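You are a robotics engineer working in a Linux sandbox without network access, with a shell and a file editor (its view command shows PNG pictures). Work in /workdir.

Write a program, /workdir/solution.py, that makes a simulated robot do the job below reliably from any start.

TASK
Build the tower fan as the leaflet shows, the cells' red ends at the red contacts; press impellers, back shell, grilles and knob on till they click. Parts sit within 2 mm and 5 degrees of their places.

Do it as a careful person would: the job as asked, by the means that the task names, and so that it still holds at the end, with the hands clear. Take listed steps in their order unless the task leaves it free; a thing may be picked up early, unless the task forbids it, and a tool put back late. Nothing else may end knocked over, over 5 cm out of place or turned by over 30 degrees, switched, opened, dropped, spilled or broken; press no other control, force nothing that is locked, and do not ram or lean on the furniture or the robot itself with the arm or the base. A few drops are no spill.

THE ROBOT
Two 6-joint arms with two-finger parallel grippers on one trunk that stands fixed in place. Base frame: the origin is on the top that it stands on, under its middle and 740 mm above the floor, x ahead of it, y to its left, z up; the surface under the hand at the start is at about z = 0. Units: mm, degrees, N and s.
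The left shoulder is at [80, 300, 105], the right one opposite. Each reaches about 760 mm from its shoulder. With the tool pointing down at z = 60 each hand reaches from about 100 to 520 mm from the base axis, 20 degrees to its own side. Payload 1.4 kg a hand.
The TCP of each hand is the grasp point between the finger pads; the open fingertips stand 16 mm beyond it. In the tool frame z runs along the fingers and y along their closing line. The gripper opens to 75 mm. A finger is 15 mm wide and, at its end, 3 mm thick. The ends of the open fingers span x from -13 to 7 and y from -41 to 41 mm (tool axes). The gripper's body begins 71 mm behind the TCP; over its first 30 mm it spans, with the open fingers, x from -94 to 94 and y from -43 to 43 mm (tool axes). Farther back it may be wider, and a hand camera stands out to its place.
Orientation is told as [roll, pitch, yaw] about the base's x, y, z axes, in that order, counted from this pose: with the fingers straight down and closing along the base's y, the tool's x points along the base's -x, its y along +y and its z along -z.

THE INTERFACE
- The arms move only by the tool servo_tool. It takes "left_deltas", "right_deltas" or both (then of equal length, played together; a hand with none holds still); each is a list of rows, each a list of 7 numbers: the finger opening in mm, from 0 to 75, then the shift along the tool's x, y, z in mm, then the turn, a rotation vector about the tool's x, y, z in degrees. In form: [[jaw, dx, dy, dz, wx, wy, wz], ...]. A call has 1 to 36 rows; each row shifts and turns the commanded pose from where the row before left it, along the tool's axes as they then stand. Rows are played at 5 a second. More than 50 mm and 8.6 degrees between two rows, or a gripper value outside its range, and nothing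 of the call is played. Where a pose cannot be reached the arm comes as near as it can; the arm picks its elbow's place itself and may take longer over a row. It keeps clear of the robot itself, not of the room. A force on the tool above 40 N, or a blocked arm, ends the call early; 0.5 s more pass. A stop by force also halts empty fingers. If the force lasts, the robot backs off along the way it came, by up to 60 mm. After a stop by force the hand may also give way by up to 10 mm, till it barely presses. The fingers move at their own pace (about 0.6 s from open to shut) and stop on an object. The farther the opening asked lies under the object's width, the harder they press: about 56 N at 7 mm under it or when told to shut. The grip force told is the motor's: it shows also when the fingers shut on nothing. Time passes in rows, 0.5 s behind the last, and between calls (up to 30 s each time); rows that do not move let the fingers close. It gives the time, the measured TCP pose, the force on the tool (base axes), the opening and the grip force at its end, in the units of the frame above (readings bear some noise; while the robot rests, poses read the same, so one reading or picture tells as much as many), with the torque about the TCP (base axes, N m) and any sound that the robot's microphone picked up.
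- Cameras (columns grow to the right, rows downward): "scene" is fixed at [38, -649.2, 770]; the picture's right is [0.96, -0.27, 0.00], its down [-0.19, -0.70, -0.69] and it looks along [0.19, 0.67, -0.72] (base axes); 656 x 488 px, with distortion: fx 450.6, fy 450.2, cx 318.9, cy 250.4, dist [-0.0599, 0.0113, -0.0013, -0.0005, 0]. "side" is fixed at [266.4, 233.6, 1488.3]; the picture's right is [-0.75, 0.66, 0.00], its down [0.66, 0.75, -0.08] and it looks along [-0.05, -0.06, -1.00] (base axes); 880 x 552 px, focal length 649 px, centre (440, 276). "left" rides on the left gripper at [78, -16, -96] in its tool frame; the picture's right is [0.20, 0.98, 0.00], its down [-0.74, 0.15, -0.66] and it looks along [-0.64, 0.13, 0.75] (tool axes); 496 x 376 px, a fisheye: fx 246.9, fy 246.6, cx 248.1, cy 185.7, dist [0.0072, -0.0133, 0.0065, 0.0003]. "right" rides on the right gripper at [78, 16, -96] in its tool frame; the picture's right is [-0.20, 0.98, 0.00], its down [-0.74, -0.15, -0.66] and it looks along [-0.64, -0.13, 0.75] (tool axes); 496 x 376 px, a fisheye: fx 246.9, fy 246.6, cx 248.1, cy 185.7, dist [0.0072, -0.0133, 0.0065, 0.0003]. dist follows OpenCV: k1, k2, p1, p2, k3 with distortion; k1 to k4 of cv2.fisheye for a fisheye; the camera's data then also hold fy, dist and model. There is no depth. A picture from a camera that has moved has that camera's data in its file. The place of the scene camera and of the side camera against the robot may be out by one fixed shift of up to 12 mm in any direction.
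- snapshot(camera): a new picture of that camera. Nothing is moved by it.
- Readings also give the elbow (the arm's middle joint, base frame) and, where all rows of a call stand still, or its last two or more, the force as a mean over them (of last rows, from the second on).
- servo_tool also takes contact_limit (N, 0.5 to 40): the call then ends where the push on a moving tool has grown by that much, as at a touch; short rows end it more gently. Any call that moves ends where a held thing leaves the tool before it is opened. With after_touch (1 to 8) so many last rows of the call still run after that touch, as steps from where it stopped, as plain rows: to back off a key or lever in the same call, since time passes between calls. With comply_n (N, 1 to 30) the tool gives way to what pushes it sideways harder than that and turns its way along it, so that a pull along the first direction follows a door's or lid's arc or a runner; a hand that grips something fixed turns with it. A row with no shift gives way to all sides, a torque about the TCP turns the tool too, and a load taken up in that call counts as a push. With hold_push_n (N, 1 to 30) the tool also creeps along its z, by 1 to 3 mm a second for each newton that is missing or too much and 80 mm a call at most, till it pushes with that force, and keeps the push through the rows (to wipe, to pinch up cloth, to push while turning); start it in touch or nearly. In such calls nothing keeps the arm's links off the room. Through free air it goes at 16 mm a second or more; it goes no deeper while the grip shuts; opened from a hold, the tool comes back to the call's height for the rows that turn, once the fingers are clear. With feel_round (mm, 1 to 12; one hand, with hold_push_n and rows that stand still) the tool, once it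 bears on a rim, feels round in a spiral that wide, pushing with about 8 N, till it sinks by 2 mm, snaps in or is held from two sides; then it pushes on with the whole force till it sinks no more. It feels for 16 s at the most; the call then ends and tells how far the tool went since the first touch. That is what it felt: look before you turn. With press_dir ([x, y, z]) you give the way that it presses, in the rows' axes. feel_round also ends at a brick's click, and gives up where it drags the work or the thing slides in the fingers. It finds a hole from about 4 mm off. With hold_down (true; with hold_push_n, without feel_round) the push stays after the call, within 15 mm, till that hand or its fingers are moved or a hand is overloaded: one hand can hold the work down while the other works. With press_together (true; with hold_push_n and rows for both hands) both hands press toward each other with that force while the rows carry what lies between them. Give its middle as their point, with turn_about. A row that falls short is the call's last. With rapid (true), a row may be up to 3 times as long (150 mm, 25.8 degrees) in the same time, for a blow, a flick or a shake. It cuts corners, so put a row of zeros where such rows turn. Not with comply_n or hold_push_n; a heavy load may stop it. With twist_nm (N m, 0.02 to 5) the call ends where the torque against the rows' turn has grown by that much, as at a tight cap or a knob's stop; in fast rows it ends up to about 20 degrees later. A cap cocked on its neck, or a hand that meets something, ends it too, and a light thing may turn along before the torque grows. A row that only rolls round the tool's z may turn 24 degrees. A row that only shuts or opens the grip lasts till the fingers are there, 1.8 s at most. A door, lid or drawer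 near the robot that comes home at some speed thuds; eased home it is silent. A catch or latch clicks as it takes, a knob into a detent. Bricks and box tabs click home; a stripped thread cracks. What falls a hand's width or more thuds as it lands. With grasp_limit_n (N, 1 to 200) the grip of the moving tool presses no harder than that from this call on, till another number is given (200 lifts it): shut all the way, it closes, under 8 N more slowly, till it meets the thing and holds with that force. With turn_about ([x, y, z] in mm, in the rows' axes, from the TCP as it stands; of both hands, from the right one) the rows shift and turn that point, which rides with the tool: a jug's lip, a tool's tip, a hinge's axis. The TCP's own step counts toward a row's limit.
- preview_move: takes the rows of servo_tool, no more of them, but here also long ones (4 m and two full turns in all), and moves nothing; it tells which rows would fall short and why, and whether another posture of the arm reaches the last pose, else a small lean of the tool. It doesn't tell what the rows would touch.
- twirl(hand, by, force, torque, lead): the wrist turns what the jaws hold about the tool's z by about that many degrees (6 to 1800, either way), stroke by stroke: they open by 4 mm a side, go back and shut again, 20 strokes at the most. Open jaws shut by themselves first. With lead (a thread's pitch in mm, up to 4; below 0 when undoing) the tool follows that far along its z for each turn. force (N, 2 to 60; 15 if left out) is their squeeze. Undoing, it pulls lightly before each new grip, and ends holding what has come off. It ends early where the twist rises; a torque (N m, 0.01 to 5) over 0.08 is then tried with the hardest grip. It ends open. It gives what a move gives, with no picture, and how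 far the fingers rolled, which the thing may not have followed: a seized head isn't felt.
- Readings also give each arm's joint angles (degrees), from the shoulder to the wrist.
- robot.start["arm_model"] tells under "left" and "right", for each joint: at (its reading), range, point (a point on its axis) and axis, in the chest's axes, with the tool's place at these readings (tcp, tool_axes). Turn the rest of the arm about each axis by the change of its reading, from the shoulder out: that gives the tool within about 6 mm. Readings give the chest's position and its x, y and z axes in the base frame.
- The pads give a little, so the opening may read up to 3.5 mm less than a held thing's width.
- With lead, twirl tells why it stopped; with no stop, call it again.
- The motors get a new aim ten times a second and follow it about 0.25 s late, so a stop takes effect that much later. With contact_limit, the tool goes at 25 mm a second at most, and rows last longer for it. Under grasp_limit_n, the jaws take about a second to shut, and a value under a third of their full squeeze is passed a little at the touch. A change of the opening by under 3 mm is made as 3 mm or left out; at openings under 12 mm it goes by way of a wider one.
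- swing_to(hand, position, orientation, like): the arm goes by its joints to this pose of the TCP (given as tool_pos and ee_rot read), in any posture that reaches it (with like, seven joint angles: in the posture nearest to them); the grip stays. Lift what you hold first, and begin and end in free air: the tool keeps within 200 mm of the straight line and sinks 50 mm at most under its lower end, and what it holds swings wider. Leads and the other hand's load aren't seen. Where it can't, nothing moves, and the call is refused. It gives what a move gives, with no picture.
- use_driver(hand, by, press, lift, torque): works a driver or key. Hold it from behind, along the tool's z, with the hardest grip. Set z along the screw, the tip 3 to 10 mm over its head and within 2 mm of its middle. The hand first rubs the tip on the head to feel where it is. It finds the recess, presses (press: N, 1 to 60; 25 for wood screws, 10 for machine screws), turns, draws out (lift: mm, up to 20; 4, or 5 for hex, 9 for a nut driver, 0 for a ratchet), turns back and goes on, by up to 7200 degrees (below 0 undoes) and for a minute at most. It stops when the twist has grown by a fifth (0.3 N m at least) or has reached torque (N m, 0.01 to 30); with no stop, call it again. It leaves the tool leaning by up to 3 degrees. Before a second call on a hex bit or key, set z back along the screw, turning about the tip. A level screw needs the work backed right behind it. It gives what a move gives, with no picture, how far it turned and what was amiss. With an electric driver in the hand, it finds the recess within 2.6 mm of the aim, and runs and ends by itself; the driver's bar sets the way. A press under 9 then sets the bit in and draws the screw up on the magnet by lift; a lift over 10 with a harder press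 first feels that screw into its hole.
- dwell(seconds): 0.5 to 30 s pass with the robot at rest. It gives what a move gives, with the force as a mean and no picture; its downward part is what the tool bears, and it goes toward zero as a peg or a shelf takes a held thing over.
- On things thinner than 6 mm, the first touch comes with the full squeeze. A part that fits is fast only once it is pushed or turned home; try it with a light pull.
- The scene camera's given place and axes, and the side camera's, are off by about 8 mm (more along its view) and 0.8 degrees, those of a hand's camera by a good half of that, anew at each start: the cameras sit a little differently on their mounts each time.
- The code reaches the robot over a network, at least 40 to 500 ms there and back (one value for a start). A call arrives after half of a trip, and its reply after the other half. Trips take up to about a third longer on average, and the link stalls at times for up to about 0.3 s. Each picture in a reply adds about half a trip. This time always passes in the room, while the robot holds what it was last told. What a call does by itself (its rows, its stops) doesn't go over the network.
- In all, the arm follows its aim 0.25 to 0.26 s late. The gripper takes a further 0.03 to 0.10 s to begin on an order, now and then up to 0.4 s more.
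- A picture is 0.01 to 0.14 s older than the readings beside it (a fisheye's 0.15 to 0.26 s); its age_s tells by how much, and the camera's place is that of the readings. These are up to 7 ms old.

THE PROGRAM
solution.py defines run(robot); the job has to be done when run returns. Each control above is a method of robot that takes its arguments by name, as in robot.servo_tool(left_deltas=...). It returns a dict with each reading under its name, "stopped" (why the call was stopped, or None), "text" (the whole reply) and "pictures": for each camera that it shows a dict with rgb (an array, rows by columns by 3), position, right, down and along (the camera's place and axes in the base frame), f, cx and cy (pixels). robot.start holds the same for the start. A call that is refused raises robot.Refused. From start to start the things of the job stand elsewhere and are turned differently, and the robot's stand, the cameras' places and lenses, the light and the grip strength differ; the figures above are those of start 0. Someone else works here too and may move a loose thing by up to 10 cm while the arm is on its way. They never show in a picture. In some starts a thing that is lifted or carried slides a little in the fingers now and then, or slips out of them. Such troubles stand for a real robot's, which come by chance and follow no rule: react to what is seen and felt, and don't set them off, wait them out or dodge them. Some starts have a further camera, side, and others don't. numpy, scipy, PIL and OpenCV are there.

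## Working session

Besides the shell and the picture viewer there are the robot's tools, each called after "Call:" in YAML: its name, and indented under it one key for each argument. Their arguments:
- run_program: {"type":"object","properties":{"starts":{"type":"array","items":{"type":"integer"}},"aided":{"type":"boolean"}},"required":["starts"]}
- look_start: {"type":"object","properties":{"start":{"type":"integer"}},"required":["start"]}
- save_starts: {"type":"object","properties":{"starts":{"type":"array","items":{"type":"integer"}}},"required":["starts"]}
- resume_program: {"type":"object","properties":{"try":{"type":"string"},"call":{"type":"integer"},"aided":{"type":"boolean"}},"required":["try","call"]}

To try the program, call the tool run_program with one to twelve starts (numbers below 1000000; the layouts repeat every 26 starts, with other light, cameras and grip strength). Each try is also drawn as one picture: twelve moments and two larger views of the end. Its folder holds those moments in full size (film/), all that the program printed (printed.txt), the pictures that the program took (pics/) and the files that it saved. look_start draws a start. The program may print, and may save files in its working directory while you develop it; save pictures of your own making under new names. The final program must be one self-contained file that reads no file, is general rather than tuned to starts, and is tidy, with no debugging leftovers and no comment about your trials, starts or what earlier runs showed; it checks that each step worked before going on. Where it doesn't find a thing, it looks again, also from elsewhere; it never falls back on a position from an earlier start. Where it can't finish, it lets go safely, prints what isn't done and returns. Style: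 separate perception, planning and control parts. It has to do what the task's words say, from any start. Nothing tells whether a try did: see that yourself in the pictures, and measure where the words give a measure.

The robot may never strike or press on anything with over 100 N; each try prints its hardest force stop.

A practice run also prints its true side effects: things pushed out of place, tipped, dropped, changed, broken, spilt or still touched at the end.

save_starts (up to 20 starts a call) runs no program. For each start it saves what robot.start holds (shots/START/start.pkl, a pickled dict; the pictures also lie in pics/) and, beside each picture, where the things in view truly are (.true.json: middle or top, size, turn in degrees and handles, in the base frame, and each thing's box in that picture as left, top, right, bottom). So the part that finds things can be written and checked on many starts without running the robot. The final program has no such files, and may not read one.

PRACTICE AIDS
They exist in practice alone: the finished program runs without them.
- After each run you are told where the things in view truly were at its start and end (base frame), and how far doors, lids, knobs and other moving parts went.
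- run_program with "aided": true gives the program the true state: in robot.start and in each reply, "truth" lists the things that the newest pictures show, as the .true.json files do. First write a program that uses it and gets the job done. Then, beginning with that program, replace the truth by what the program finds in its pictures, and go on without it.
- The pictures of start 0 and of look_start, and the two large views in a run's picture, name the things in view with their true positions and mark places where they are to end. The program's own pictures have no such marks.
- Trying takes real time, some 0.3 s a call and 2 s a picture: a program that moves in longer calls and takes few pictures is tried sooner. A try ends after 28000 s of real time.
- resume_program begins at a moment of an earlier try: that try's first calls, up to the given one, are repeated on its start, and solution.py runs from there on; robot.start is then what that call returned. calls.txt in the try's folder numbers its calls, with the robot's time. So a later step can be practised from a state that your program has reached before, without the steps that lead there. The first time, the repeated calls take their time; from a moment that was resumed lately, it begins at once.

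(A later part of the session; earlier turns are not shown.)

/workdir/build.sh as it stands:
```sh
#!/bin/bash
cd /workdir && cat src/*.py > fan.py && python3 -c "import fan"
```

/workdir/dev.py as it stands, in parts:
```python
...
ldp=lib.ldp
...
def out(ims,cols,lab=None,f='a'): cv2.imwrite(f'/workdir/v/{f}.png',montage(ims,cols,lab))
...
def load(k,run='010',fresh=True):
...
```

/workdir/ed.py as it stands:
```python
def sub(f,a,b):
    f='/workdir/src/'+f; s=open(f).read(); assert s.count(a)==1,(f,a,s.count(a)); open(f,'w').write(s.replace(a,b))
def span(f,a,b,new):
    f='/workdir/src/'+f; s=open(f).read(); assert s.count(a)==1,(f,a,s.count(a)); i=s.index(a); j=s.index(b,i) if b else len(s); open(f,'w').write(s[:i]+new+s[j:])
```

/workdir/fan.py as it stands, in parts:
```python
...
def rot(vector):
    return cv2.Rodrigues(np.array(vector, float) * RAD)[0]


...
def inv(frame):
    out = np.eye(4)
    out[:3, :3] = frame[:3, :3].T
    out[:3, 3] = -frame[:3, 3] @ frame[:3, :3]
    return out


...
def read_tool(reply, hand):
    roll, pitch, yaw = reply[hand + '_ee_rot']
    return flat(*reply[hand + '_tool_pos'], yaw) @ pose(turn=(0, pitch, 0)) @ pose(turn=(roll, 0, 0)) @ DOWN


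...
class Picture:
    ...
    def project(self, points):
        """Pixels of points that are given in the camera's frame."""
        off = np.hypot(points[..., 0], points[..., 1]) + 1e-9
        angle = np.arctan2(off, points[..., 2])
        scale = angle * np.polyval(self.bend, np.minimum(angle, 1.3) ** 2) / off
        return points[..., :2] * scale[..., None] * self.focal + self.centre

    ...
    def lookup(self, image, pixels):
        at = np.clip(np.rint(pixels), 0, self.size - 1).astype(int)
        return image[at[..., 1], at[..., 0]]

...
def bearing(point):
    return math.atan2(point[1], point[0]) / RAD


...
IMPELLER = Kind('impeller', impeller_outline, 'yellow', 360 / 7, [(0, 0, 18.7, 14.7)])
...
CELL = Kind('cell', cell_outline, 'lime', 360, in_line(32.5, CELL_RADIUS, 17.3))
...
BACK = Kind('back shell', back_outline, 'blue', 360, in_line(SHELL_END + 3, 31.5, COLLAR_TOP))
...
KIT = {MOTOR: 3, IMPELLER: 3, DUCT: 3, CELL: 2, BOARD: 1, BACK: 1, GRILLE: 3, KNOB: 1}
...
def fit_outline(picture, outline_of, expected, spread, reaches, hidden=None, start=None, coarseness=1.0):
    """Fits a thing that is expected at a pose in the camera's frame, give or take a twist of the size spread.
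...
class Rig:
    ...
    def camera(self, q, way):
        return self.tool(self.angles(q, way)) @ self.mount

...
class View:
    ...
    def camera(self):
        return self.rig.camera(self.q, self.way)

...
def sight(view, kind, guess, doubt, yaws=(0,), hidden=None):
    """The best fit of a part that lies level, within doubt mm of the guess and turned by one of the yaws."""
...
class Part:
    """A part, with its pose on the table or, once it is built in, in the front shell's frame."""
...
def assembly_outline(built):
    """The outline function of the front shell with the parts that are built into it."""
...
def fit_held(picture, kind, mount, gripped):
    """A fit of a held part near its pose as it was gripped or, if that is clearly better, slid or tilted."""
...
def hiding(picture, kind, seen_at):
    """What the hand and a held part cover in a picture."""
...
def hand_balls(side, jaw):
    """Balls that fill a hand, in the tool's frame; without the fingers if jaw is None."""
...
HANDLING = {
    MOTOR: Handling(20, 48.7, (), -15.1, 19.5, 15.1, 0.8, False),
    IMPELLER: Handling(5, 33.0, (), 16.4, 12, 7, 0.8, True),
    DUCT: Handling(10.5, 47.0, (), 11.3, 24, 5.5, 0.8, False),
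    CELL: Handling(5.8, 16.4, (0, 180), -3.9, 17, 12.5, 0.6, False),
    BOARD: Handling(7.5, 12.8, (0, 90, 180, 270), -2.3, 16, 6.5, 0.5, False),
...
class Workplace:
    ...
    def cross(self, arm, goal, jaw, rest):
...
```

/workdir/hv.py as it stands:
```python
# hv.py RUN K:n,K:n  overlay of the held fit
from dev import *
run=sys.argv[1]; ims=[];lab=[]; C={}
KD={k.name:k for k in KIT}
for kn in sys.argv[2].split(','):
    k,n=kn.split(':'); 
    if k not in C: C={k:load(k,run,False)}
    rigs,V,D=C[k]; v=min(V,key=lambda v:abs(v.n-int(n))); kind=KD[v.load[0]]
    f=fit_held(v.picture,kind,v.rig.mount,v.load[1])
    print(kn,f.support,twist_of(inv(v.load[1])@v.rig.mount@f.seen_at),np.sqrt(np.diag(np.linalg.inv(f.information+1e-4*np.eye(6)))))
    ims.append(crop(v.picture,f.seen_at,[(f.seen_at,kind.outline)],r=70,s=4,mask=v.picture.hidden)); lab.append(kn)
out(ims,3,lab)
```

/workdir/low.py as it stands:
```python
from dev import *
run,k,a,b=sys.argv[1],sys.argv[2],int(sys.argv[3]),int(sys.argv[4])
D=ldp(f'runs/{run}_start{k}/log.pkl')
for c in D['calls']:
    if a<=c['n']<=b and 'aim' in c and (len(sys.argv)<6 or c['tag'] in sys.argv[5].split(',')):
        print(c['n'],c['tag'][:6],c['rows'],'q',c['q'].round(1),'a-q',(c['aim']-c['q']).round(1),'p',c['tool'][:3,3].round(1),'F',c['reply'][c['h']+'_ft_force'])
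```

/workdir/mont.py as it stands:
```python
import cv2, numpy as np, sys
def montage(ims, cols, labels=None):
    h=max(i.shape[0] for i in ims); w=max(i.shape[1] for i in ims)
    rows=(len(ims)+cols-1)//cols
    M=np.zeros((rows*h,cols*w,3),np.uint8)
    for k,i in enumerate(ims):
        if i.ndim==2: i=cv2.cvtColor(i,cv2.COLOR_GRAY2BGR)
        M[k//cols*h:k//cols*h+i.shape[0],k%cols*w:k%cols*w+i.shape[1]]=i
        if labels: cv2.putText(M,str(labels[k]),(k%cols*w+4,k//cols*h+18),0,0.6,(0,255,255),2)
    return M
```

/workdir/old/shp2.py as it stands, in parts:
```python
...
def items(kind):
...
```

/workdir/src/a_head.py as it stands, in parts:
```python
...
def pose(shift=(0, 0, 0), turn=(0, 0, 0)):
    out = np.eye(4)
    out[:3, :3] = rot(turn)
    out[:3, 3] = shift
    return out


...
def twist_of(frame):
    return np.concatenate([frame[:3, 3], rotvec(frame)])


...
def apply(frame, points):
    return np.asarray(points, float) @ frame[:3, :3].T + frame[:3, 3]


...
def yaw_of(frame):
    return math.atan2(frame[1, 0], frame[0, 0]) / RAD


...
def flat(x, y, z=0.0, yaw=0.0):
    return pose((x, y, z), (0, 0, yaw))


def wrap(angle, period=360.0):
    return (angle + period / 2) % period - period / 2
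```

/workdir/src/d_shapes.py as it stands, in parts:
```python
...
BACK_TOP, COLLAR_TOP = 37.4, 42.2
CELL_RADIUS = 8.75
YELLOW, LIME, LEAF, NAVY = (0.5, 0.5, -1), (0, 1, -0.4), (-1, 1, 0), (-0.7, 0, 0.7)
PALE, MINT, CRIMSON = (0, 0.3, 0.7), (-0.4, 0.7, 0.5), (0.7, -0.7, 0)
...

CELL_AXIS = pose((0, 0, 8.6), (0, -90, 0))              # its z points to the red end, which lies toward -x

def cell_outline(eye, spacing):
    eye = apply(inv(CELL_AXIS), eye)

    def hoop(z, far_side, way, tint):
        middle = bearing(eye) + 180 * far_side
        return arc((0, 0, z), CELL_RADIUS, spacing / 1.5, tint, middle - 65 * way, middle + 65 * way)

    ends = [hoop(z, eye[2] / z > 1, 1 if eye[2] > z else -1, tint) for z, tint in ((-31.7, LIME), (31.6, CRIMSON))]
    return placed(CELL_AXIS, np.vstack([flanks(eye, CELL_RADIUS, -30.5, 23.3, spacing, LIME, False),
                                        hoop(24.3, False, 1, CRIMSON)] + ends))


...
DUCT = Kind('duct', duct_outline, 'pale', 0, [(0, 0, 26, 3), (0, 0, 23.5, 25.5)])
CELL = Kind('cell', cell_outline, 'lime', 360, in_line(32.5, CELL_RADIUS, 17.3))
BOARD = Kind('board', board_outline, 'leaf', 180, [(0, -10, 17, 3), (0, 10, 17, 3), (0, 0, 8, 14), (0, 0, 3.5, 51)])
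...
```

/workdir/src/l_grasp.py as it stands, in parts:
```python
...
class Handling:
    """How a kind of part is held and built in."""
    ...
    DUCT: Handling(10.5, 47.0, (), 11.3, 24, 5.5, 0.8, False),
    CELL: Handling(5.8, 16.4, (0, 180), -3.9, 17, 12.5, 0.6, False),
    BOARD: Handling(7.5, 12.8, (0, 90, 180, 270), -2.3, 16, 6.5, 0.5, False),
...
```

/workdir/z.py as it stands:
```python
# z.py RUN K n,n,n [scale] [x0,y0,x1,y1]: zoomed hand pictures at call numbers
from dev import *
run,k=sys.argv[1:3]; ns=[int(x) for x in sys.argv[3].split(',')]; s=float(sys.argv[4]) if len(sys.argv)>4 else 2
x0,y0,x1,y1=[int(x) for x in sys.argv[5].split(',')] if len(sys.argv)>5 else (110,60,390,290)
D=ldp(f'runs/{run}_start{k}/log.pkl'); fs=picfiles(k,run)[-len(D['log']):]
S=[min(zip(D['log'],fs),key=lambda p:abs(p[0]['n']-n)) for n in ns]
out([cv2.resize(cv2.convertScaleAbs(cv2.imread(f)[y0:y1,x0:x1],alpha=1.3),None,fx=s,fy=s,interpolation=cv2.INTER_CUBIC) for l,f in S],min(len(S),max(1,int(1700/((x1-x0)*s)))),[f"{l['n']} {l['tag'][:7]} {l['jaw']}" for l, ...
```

```bash
cd /workdir && export OMP_NUM_THREADS=1 && python3 - <<'E'
from ed import *
sub('d_shapes.py','CELL_RADIUS = 8.75','CELL_RADIUS = 9.0')
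sub('d_shapes.py','CELL_AXIS = pose((0, 0, 8.6), (0, -90, 0))              #','CELL_AXIS = pose((0, 0, CELL_RADIUS), (0, -90, 0))      #')
sub('d_shapes.py','((-31.7, LIME), (31.6, CRIMSON))','((-32.1, LIME), (32.0, CRIMSON))')
sub('d_shapes.py','hoop(24.3,','hoop(24.6,')
sub('d_shapes.py','CELL_RADIUS, 17.3)','CELL_RADIUS, 18)')
sub('l_grasp.py','CELL: Handling(5.8, 16.4, (0, 180), -3.9,','CELL: Handling(6, 16.4, (0, 180), -4.1,')
E
grep -A3 "ck 306" runs/018_start1/notes.txt|cut -c1-100; python3 low.py 018 1 306 324 lower; grep -A3 "ck 897" runs/018_start7/notes.txt|cut -c1-100; python3 low.py 018 7 897 914 lower; grep -A3 "ck 249" runs/018_start4/notes.txt|cut -c1-100; python3 low.py 018 4 249 266 lower; python3 z.py 018 6 599,617,626,634 1 0,0,496,376
```

```text
DUCT R [354.9 -258.5 0.0] -> seat [-0.5 0.0] yaw 345 180 lean 0 roll 0 ease 20 ck 306 t 499
  seen [355.6 -259.1 1.1] truth [-1.6 0.1 13.0] z[0.0, 26.0] tilt 0 yaw 75.0
  seen [354.8 -258.8 0.7] truth [-0.8 -0.2 13.0] z[0.0, 26.0] tilt 0 yaw 75.0
PRINT Trying again: the right hand does not get down to its place.
316 lower 5 q [  5.7  15.6 110.4  52.   89.9  21.5] a-q [-1.2  1.1 -0.1 -0.5  1.3  0.7] p [ 348.3 -254.8   24.4] F [0.4, 0.2, 3.1]
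318 lower 4 q [  5.7  14.8 109.3  54.1  89.9  21.5] a-q [-1.1 -0.9 -2.2  0.8  1.3 -0.1] p [ 347.4 -255.1   32.9] F [-0.6, 1.1, -3.7]
319 lower 3 q [  5.6  15.5 110.4  52.1  89.9  21.6] a-q [-1.1  1.1 -0.3 -0.4  1.3 -0.1] p [ 348.1 -255.1   24.7] F [0.9, 0.9, 2.3]
321 lower 4 q [  5.6  15.1 108.9  54.1  90.   21.6] a-q [-1.1 -1.2 -1.8  0.8  1.2 -0.1] p [ 349.3 -254.9   33. ] F [-0.6, 1.1, -3.6]
322 lower 3 q [  5.6  15.7 110.3  51.9  89.9  21.6] a-q [-1.1  1.  -0.3 -0.1  1.3 -0. ] p [ 349.7 -257.1   24.3] F [0.0, 0.4, 2.9]
324 lower 4 q [  5.6  14.7 109.2  54.   90.   21.6] a-q [-1.1 -0.8 -2.2  1.   1.2 -0.1] p [ 349.  -257.2   33.6] F [-0.4, 1.4, -3.0]
GRILLE R [169.6 -263.6 0.0] -> seat [61.5 0.0] yaw 330 180 lean 0 roll 0 ease 13 ck 897 t 1179
  seen [169.3 -262.8 0.5] truth [-0.3 -0.2 6.0] z[0.0, 12.0] tilt 0 yaw -127.0
  seen [170.6 -263.0 0.7] truth [-1.6 0.0 6.0] z[0.0, 12.0] tilt 0 yaw -127.0
PRINT Trying again: the right hand does not get down to its place.
905 lower 6 q [  6.  -17.6 143.3  60.8  89.9  33.5] a-q [ 0.4  0.9  1.9 -2.6  0.2  0.2] p [ 168.6 -262.6   26.9] F [-2.0, -0.8, 10.4]
906 lower 2 q [  5.9 -18.3 143.1  61.2  89.9  33.5] a-q [ 0.5 -0.4 -1.2  1.   0.1  0.2] p [ 169.4 -262.5   29.2] F [-1.7, 0.0, -3.8]
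908 lower 4 q [  5.8 -17.4 143.3  60.2  89.8  33.5] a-q [ 0.4  1.   2.3 -2.7  0.2  0.2] p [ 170.9 -262.2   26.2] F [-1.5, 0.0, 13.3]
909 lower 2 q [  5.7 -18.  143.1  61.1  89.8  33.5] a-q [ 0.4 -0.7 -1.2  1.1  0.1  0.2] p [ 169.2 -262.5   28.4] F [-1.2, 1.0, -4.2]
911 lower 4 q [  5.9 -17.4 143.5  60.1  89.7  33.3] a-q [ 0.9  1.   2.2 -2.7  0.2  0.4] p [ 170.2 -262.2   25.5] F [-2.3, -3.0, 12.9]
912 lower 2 q [  5.8 -18.2 143.4  61.1  89.6  33.6] a-q [ 0.5 -0.5 -1.5  1.1  0.1  0.8] p [ 168.1 -262.2   28. ] F [-1.0, -0.7, -3.8]
914 lower 4 q [  5.8 -17.3 143.6  60.2  89.7  33.4] a-q [ 0.3  0.9  2.1 -2.8  1.2  0.4] p [ 169.1 -262.4   25. ] F [-3.7, -0.7, 14.7]
IMPELLER R [116.2 193.2 0.0] -> seat [123.5 0.0] yaw 135 180 lean 16 roll 0 ease 15 ck 249 t 362
  seen [117.7 193.1 0.0] truth [-0.1 1.1 7.0] z[0.0, 15.0] tilt 0 yaw -54.0
  seen [117.3 194.3 0.1] truth [-0.4 -0.1 7.0] z[0.0, 15.0] tilt 0 yaw -54.0
PRINT Trying again: the right hand does not get down to its place.
260 lower 5 q [ 80.1  51.2  50.6  72.2  75.2 -51.5] a-q [ 0.3 -1.   1.8 -1.9  0.1  0.8] p [122.6 190.3  29.7] F [2.3, 9.1, 2.8]
261 lower 2 q [ 80.2  51.6  49.7  73.3  75.3 -51.6] a-q [ 0.2  1.5 -1.2  0.7 -0.1 -0. ] p [122.4 189.6  30.7] F [-1.3, -12.8, -2.9]
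263 lower 4 q [ 80.2  51.3  51.   71.4  75.2 -51.4] a-q [ 0.2  1.8  2.  -1.8  0.1  0.7] p [122.3 191.9  27.1] F [1.7, 2.8, 9.7]
264 lower 2 q [ 80.1  51.4  50.2  72.8  75.2 -51.4] a-q [-0.1  1.7 -1.8  1.2 -0.  -0.1] p [121.7 189.5  29.6] F [-1.3, -12.5, -2.3]
266 lower 4 q [ 80.   51.2  51.2  71.2  75.  -51.4] a-q [-0.1  1.9  1.8 -1.6  0.2 -0.1] p [121.6 192.1  26.4] F [1.5, 3.2, 9.9]
```

View /workdir/v/a.png

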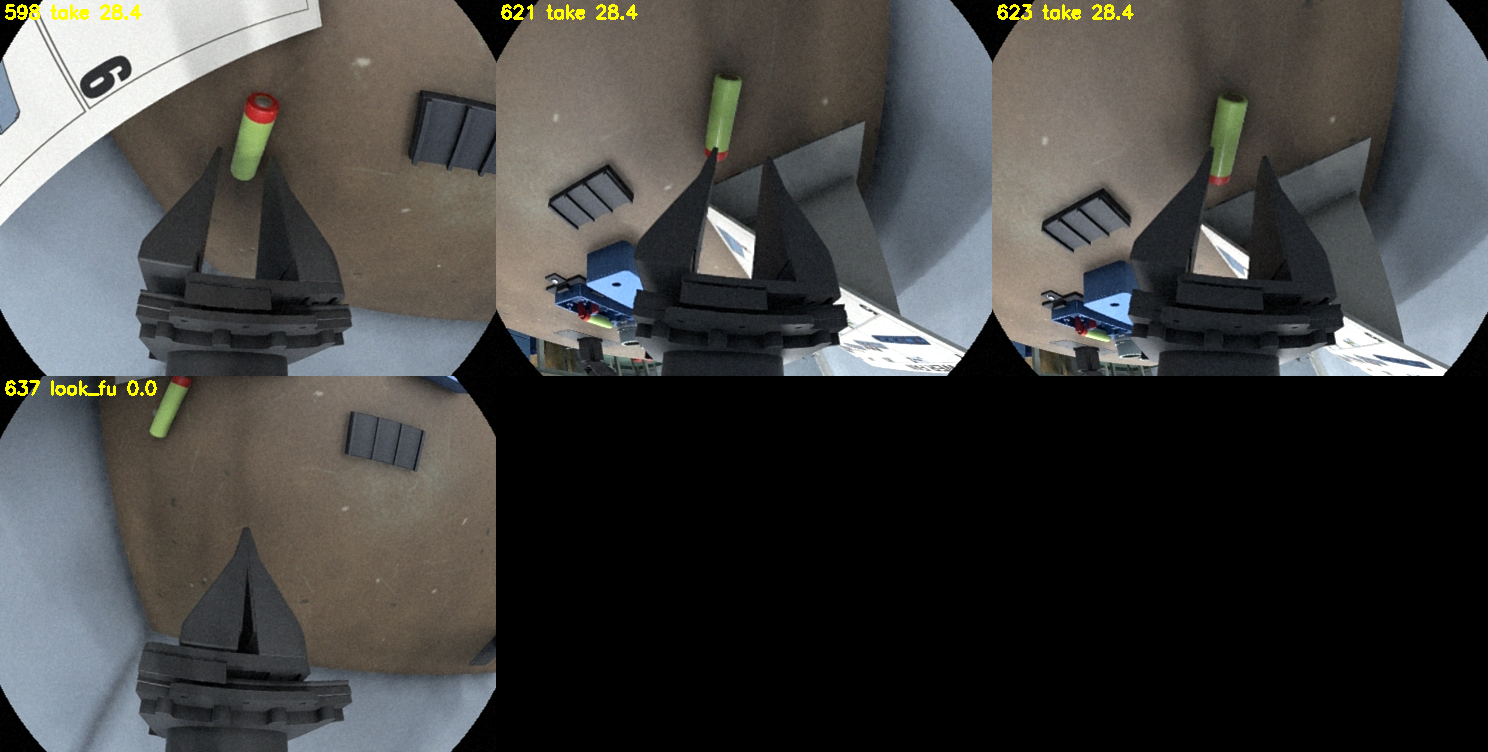

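```bash
cd /workdir && export OMP_NUM_THREADS=1 && python3 z.py 018 7 901,904,934 1.1 0,0,496,376 && cp v/a.png v/b.png && python3 z.py 018 4 257,259 1.1 0,0,496,376 && python3 -c "
import cv2,numpy as np
a,b=cv2.imread('v/b.png'),cv2.imread('v/a.png'); b=np.pad(b,((0,0),(0,a.shape[1]-b.shape[1]),(0,0))); cv2.imwrite('v/a.png',np.vstack([a,b]))"; grep -E "^IMPELLER|PRINT|SURVEY" runs/018_start2/notes.txt | head -12 | cut -c1-140
```

```text
SURVEY 157.30 [280.1 110.1 25.0 0.0 0.0 -90.0] n 58 {} cpu 49
IMPELLER L [154.4 227.7 0.0] -> seat [61.5 0.0] yaw 0 0 lean 0 roll 0 ease 16 ck 156 t 280
IMPELLER L [237.7 437.4 0.0] -> seat [123.5 0.0] yaw 45 0 lean 0 roll 0 ease 20 ck 190 t 325
IMPELLER L [620.3 383.2 0.0] -> table [372.0 272.0] yaw 315 345 lean 40 roll 0 ease -1 ck 227 t 378
PRINT Trying again: the impeller is not where it was.
IMPELLER L [622.1 383.5 0.0] -> table [372.0 272.0] yaw 315 345 lean 40 roll 0 ease -1 ck 239 t 402
PRINT Trying again: the impeller is not where it was.
IMPELLER L [622.6 382.4 0.0] -> table [372.0 272.0] yaw 315 345 lean 40 roll 0 ease -2 ck 251 t 424
PRINT Trying again: the impeller is not where it was.
IMPELLER L [622.8 382.1 0.0] -> table [372.0 272.0] yaw 315 345 lean 40 roll 0 ease -2 ck 263 t 446
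PRINT Trying again: the impeller is not where it was.
IMPELLER L [621.6 382.2 0.0] -> table [372.0 272.0] yaw 315 345 lean 40 roll 0 ease -2 ck 274 t 470
```

View /workdir/v/a.png

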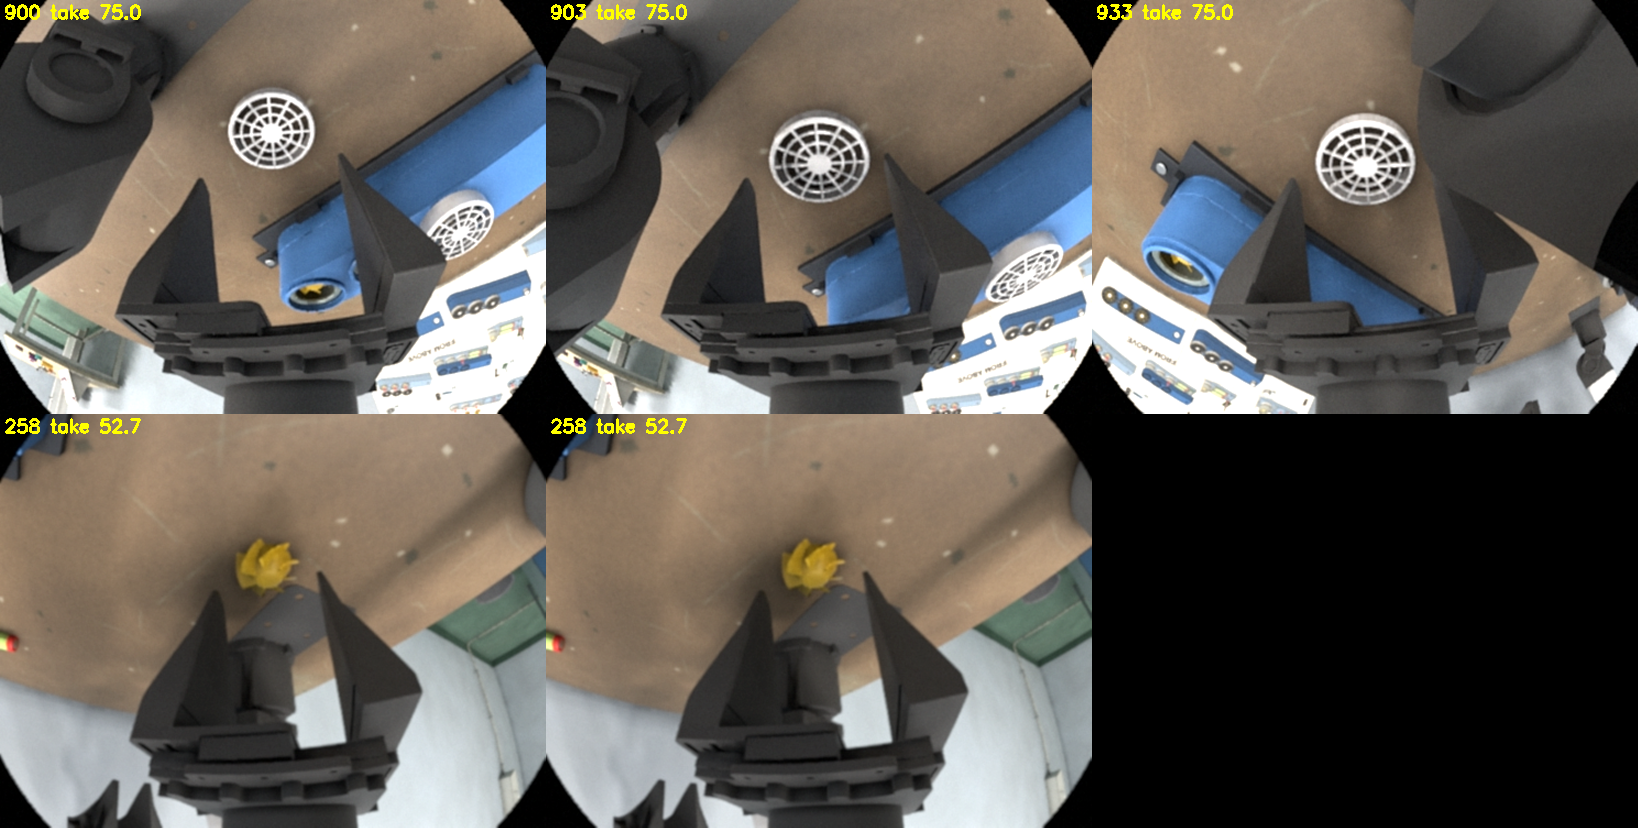

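```bash
cd /workdir && export OMP_NUM_THREADS=1 && python3 - <<'E'
from dev import *
for k,rs in ((7,[(905,915),(935,945),(1045,1052),(1085,1092),(1172,1180)]),(4,[(260,270)])):
  D=ldp(f'runs/018_start{k}/log.pkl')
  for a,b in rs:
    c=max((c for c in D['calls'] if a<=c['n']<=b and 'aim' in c and c['tag']=='lower'),key=lambda c:c['reply'][c['h']+'_ft_force'][2],default=None)
    if c is None: continue
    h=c['h']; F=np.array(c['reply'][h+'_ft_force']); M=np.array(c['reply'][h+'_torque'])*1000; r=np.cross(F,M)/(F@F)
    print(k,c['n'],c['q'].round(1),'p',c['tool'][:3,3],'read',c['reply'][h+'_tool_pos'],'F',F,'M',M,'r',r,'tool r',c['tool'][:3,:3].T@r,'off',D['rigs'][h].offset)
  print([ (t['name'],t['centre'],t['foot_top_z']) for t in D['log'][-1]['truth'] if 'shell' in t['name']],twist_of(D['shell']))
E
python3 z.py 018 2 230,242 1.5 0,0,496,376; grep -B2 -A3 "ck 227" runs/018_start2/notes.txt | cut -c1-100
```

```text
7 914 [  5.8 -17.3 143.6  60.2  89.7  33.4] p [ 169.08 -262.38   24.96] read [167.7, -264.0, 26.0] F [-3.7 -0.7 14.7] M [  260. -1610.  -150.] r [103.24  14.19  26.66] tool r [-82.12  63.96 -27.12] off [ 0.39  0.58 -0.46 -5.86 -0.14  2.96]
7 938 [ 26.3 -16.5 142.5  61.4  90.1 -36.7] p [ 168.45 -266.63   27.69] read [173.0, -273.8, 28.9] F [ 3.9  2.2 17.5] M [-540.  530.  140.] r [-27.48 -30.63   9.98] tool r [40.4   8.77 -9.16] off [ 0.39  0.58 -0.46 -5.86 -0.14  2.96]
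7 1050 [ 49.7  -0.1 139.5  65.6 104.2 -41.7] p [ 162.94 -256.15   21.03] read [176.4, -269.7, 29.3] F [-2.   1.4  6. ] M [ 200. -130.  180.] r [24.59 37.18 -0.48] tool r [-33.62 -25.32 -14.7 ] off [ 0.39  0.58 -0.46 -5.86 -0.14  2.96]
7 1085 [  8.7 -16.9 142.9  61.1  88.9  21.2] p [ 162.73 -262.17   27.55] read [162.4, -264.9, 29.3] F [-3.4 -1.1 16.5] M [  390. -1890.  -240.] r [110.34  19.71  24.05] tool r [-100.99   47.83  -25.58] off [ 0.39  0.58 -0.46 -5.86 -0.14  2.96]
7 1173 [ 63.3  11.2 117.4  56.7  89.  -14.9] p [155.09 -75.01  19.4 ] read [173.5, -93.5, 22.2] F [-0.7  0.1  3.1] M [-30.  80. -80.] r [-25.32 -14.74  -5.24] tool r [20.6  20.87  5.12] off [ 0.39  0.58 -0.46 -5.86 -0.14  2.96]
[('tower fan back shell', [281.0, -190.0, 47.0], [26.0, 69.0])] [ 280.8  -188.94   25.      0.      0.    -89.42]
4 266 [ 80.   51.2  51.2  71.2  75.  -51.4] p [121.59 192.08  26.44] read [132.9, 172.3, 31.0] F [1.5 3.2 9.9] M [1130.  110.  -30.] r [-10.72 101.65 -31.23] tool r [-67.02 -64.01  53.24] off [ 0.17  1.07 -0.07 -4.79  0.68 -2.09]
[('tower fan back shell', [280.0, 9.0, 47.0], [26.0, 69.0])] [280.83   8.07  25.     0.     0.   -89.97]
   asm 0.97 0.33 [-0.0 -1.1 -0.3 -0.0 0.1 0.1]
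  DONE 0.96 1.00 [0.0 0.2 0.2 0.0 0.1 0.4] [0.3 1.5 7.6] z[42.0, 57.0] tilt 0 yaw -96.0
IMPELLER L [620.3 383.2 0.0] -> table [372.0 272.0] yaw 315 345 lean 40 roll 0 ease -1 ck 227 t 378
  seen [621.4 382.1 1.0] truth [-2.7 2.3 7.0] z[0.0, 15.0] tilt 0 yaw 93.0
PRINT Trying again: the impeller is not where it was.
  further 3 []
```

View /workdir/v/a.png

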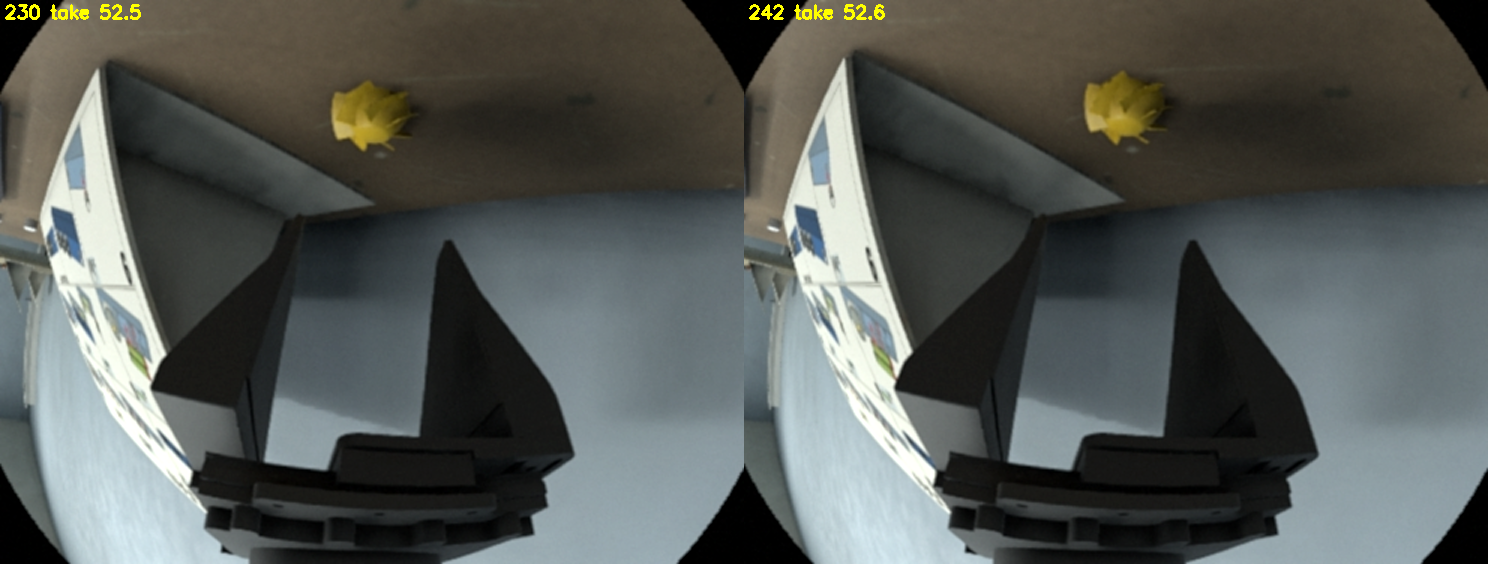

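```bash
cd /workdir && export OMP_NUM_THREADS=1 && python3 - <<'E'
from dev import *
ims=[]
for k in (0,7):
    S=pickle.load(open(f'shots/{k}/start.pkl','rb')); P=S['pictures']['scene']; im=P['rgb'][:,:,::-1].copy()
    T=read_tool(S,'right'); R=np.array([P['right'],P['down'],P['along']])
    def pr(X):
        c=(X-np.array(P['position']))@R.T; return cv2.projectPoints(c,np.zeros(3),np.zeros(3),np.array([[P['f'],0,P['cx']],[0,P.get('fy',P['f']),P['cy']],[0,0,1]]),np.array(P['dist'],float))[0][:,0]
    u=pr(apply(T,hand_balls(-1,75)[:,:3])); c=u.mean(0).astype(int); s=5
    cr=cv2.resize(cv2.convertScaleAbs(im[c[1]-80:c[1]+80,c[0]-80:c[0]+80],alpha=1.8),None,fx=s,fy=s,interpolation=cv2.INTER_CUBIC)
    for p in (u-c+80+.5)*s: cv2.circle(cr,tuple(p.astype(int)),2,(0,0,255),-1)
    ims.append(cr)
out(ims,2)
rigs,V,D=load(2,'018',False)
for v in V:
    if 228<v.n<245:
        p=Part(IMPELLER,flat(621.4,382.1,0,93)); f=sight(v,IMPELLER,p.pose,4,(0,-17,17)); m=apply(inv(v.camera),p.pose[:3,3])
        print(v.n,v.tag,f.support,f.shown,v.picture.lookup(v.picture.hidden,v.picture.project(m)),(v.camera@f.seen_at)[:3,3],(v.camera@inv(v.rig.mount))[:3,3])
E
```

```text
230 take 0.7891156462585034 1.0 0 [620.4  383.02   1.85] [614.2  395.31  71.61]
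233 take 0.6212121212121212 1.0 0 [620.34 383.28   1.98] [613.12 390.25  41.06]
238 look_further 0.8255813953488372 1.0 0 [622.66 383.36   0.24] [528.71 472.96 125.06]
242 take 0.8439716312056738 1.0 0 [620.19 383.77   1.9 ] [615.44 390.04  73.2 ]
```

View /workdir/v/a.png

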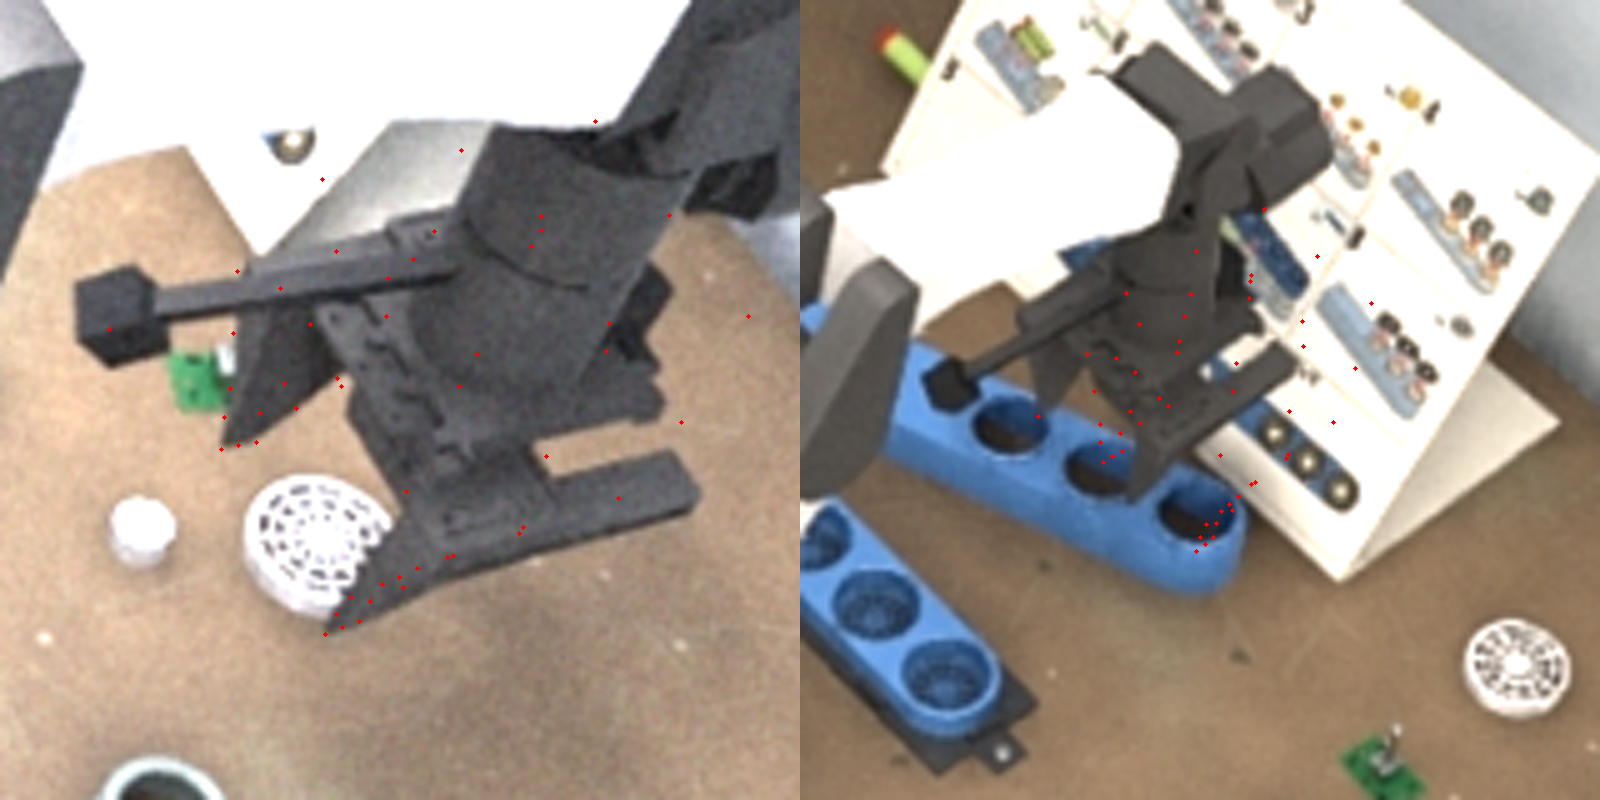

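```bash
cd /workdir && export OMP_NUM_THREADS=1 && awk '/ck 571/{f=1} /^BACK/{f=0} f' runs/018_start24/notes.txt | grep -v asm | cut -c1-110 | grep -B1 -E "sink|DONE" | grep -v "^--" | head -40;  python3 hv.py 018 24:600,24:640,24:700
```

```text
   trim 5 [0.5 -0.2 -0.1] [0.2 -0.1 -0.1]
  sink 4 h 7.26 14.65 [0.7 0.0 7.3 -3.4 1.2 0.2] [-3.2 2.5 6.6]
   trim 5 [1.9 -0.5 -0.1] [0.0 -0.1 -0.1]
  sink 4 h 5.28 10.39 [0.3 -0.3 5.3 -2.3 1.4 0.1] [-4.4 0.8 8.1]
   trim 1 [0.8 -1.3 0.2] [-0.0 0.4 0.2]
  sink 4 h 5.97 12.76 [1.1 1.1 6.0 -2.2 1.4 -0.6] [-3.7 2.9 7.5]
   trim 7 [1.7 0.9 0.1] [0.3 -0.1 0.1]
  sink 4 h 4.90 10.95 [-0.0 -0.1 4.9 -1.4 0.8 -0.0] [-3.4 1.6 8.3]
   trim 5 [-2.6 1.4 -0.1] [0.0 -0.1 -0.0]
  sink 4 h 6.34 11.60 [1.1 0.6 6.3 -2.1 0.9 0.1] [-4.9 1.2 9.6]
   load 736 w 12.90 0.78 0.90 [-1.6 0.3 0.9 -0.1 -0.5 -0.4]
  sink 4 h 5.29 9.58 [0.6 -0.7 5.3 -1.8 0.1 -0.6] [-4.0 1.9 8.9]
   trim 2 [2.4 1.2 -0.1] [-0.2 -0.1 -0.1]
  sink 4 h -1.06 13.48 [1.7 -1.7 -1.1 -0.5 -0.4 0.3] [2.8 -3.7 5.6]
   load 782 w 12.90 0.85 0.90 [-1.6 0.4 0.9 -0.2 -0.4 -0.3]
  DONE 0.87 1.00 [-0.6 -0.6 -0.2 -0.2 -0.6 -0.4] [-1.1 -1.4 25.3] z[22.0, 73.0] tilt 0 yaw -90.0
24:600 0.8768115942028986 [-1.86  0.44  1.3   0.03 -0.4   0.22] [0.59 0.14 0.82 1.6  1.8  0.76]
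24:640 0.9191176470588235 [-1.44  0.39  0.64 -0.28 -0.39 -0.02] [0.62 0.13 0.89 1.48 1.34 0.77]
24:700 0.8602941176470589 [-1.52  0.28  0.69 -0.25 -0.51 -0.34] [0.73 0.14 1.06 1.9  1.6  0.98]
```

View /workdir/v/a.png

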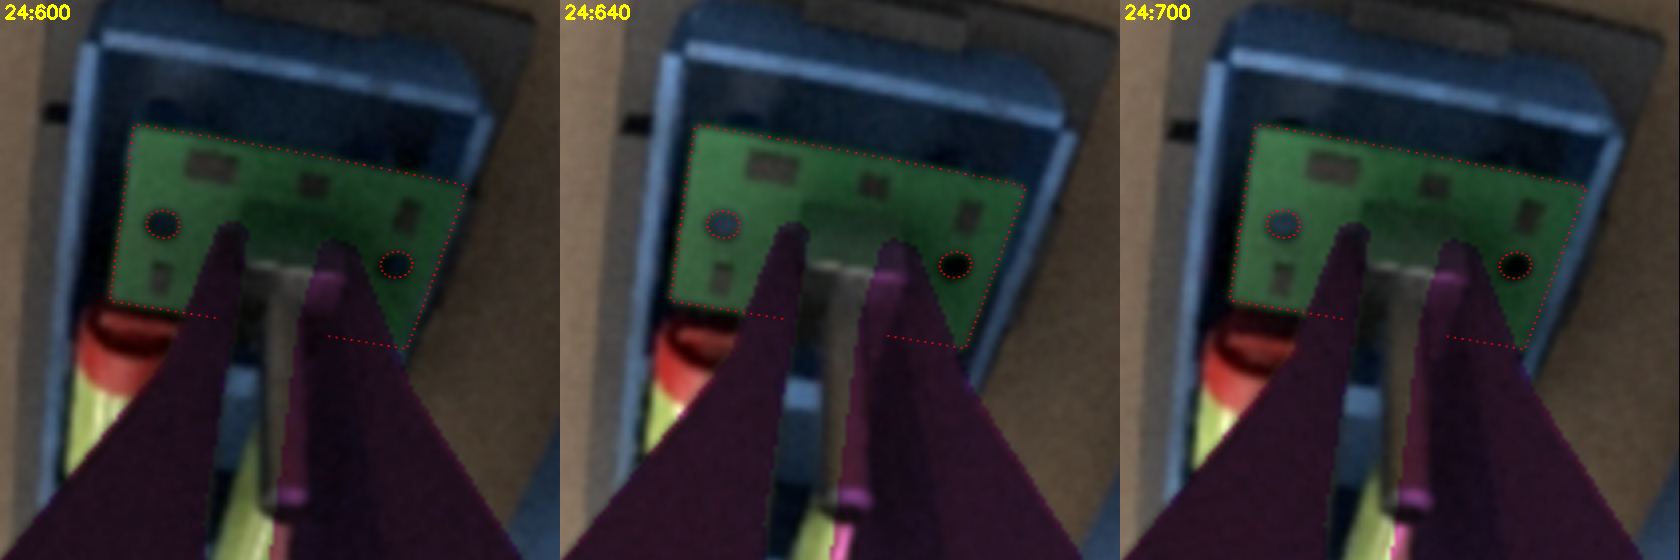

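```bash
cd /workdir && export OMP_NUM_THREADS=1 && ./build.sh && cat > bias.py <<'E'
from dev import *
KD={k.name:k for k in KIT}; R={k:[] for k in KD}; run=sys.argv[1]
for k in sys.argv[2].split(','):
    rigs,V,D=load(k,run,False); S=D['shell']; B=[Part(KD[n],p) for n,p in D['built']]; nb=0
    for i,v in enumerate(V):
        if v.tag=='check_seated':
            u=V[i-1]; part=B[nb]; nb+=1
            if part.kind is BACK or u.load is None: continue
            held=u.load[2]; hs=inv(u.rig.mount)@held
            if part.kind is CELL:
                w=V[i-2]; hs=fit_held(w.picture,CELL,w.rig.mount,w.load[1]).seen_at
            fa=fit_outline(u.picture,assembly_outline(B[:nb-1]),inv(u.camera)@S,(2,2,1,.4,.4,.5),(8,6,4,3,2,2),hiding(u.picture,part.kind,hs))
            if fa.support<.6: continue
            seat=fa.seen_at@part.pose; e=apply(inv(seat),hs[:3,3]); cam=inv(seat)[:3,3]; toolx=(inv(seat)@inv(u.rig.mount))[:2,0]
            a=bearing(toolx); e=rot((0,0,-a))@e; R[part.kind.name].append([*e,wrap(yaw_of(inv(seat)@hs),180) if HANDLING[part.kind].across else 0,fa.shown,u.rig.side])
for n,r in R.items():
    if r:
        r=np.array(r); r[:,1]*=r[:,5]; print(n,len(r),'med',np.median(r,0)[:5],'sd',1.48*np.median(abs(r-np.median(r,0)),0)[:4],'max',abs(r).max(0)[:4])
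        if n in('board','cell','knob'): print(r[:,:4].round(1).tolist())
E
python3 bias.py 018 16,21,24,22,7,15,1,10,4
```

```text
motor 26 med [-0.03 -0.07 -0.2   0.    0.38] sd [0.33 0.28 0.48 0.  ] max [0.77 0.46 1.19 0.  ]
impeller 27 med [ 0.06 -0.01  0.75  0.    0.39] sd [0.5  0.36 0.55 0.  ] max [1.18 0.73 1.9  0.  ]
duct 27 med [-0.08 -0.06  0.08  0.    0.49] sd [0.61 0.6  0.46 0.  ] max [1.61 0.88 2.23 0.  ]
cell 18 med [ 0.19 -0.07 -0.59 -0.19  0.31] sd [0.45 0.44 0.63 0.29] max [4.6  0.75 1.44 0.62]
[[-2.9, 0.7, -0.6, -0.3], [0.2, -0.5, -0.1, 0.3], [0.2, -0.3, -0.6, -0.2], [-4.6, 0.6, 0.4, 0.3], [0.5, -0.2, -0.9, -0.3], [-0.1, 0.4, -1.0, -0.3], [0.6, -0.3, -0.3, 0.1], [0.3, 0.3, -1.4, 0.1], [0.8, -0.2, 0.5, -0.0], [-0.5, -0.4, -1.1, 0.3], [0.1, -0.3, -0.1, -0.3], [0.2, -0.0, -0.6, 0.0], [0.6, 0.2, -0.0, -0.2], [-0.1, 0.1, -0.7, -0.0], [0.6, -0.2, -0.7, -0.5], [0.4, -0.1, -1.2, -0.4], [0.1, 0.7, -0.1, -0.6], [-0.0, 0.5, -0.3, -0.4]]
board 9 med [-0.02  0.25 -1.05 -0.11  0.16] sd [0.28 0.39 0.08 0.24] max [0.74 0.54 1.82 0.4 ]
[[-0.3, 0.1, -1.0, -0.4], [-0.1, -0.1, -1.1, -0.2], [0.3, 0.5, -1.1, 0.1], [-0.2, 0.4, -0.8, -0.4], [-0.0, -0.2, -1.8, -0.2], [0.1, 0.4, -0.5, 0.2], [0.7, 0.2, -0.3, -0.1], [0.2, -0.5, -1.1, 0.3], [-0.2, 0.5, -1.0, -0.1]]
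grille 24 med [ 0.3   0.08 -0.34  0.    0.55] sd [0.34 0.09 0.4  0.  ] max [1.43 0.36 1.11 0.  ]
knob 7 med [ 0.24  0.3  -0.56  0.    0.1 ] sd [0.49 0.31 0.58 0.  ] max [1.   0.88 1.24 0.  ]
[[-0.3, 0.3, -0.6, 0.0], [0.2, -0.0, -1.0, 0.0], [0.7, 0.1, 0.7, 0.0], [-0.1, 0.9, -0.5, 0.0], [0.0, 0.8, -0.9, 0.0], [0.5, 0.3, 0.4, 0.0], [1.0, 0.3, -1.2, 0.0]]
```

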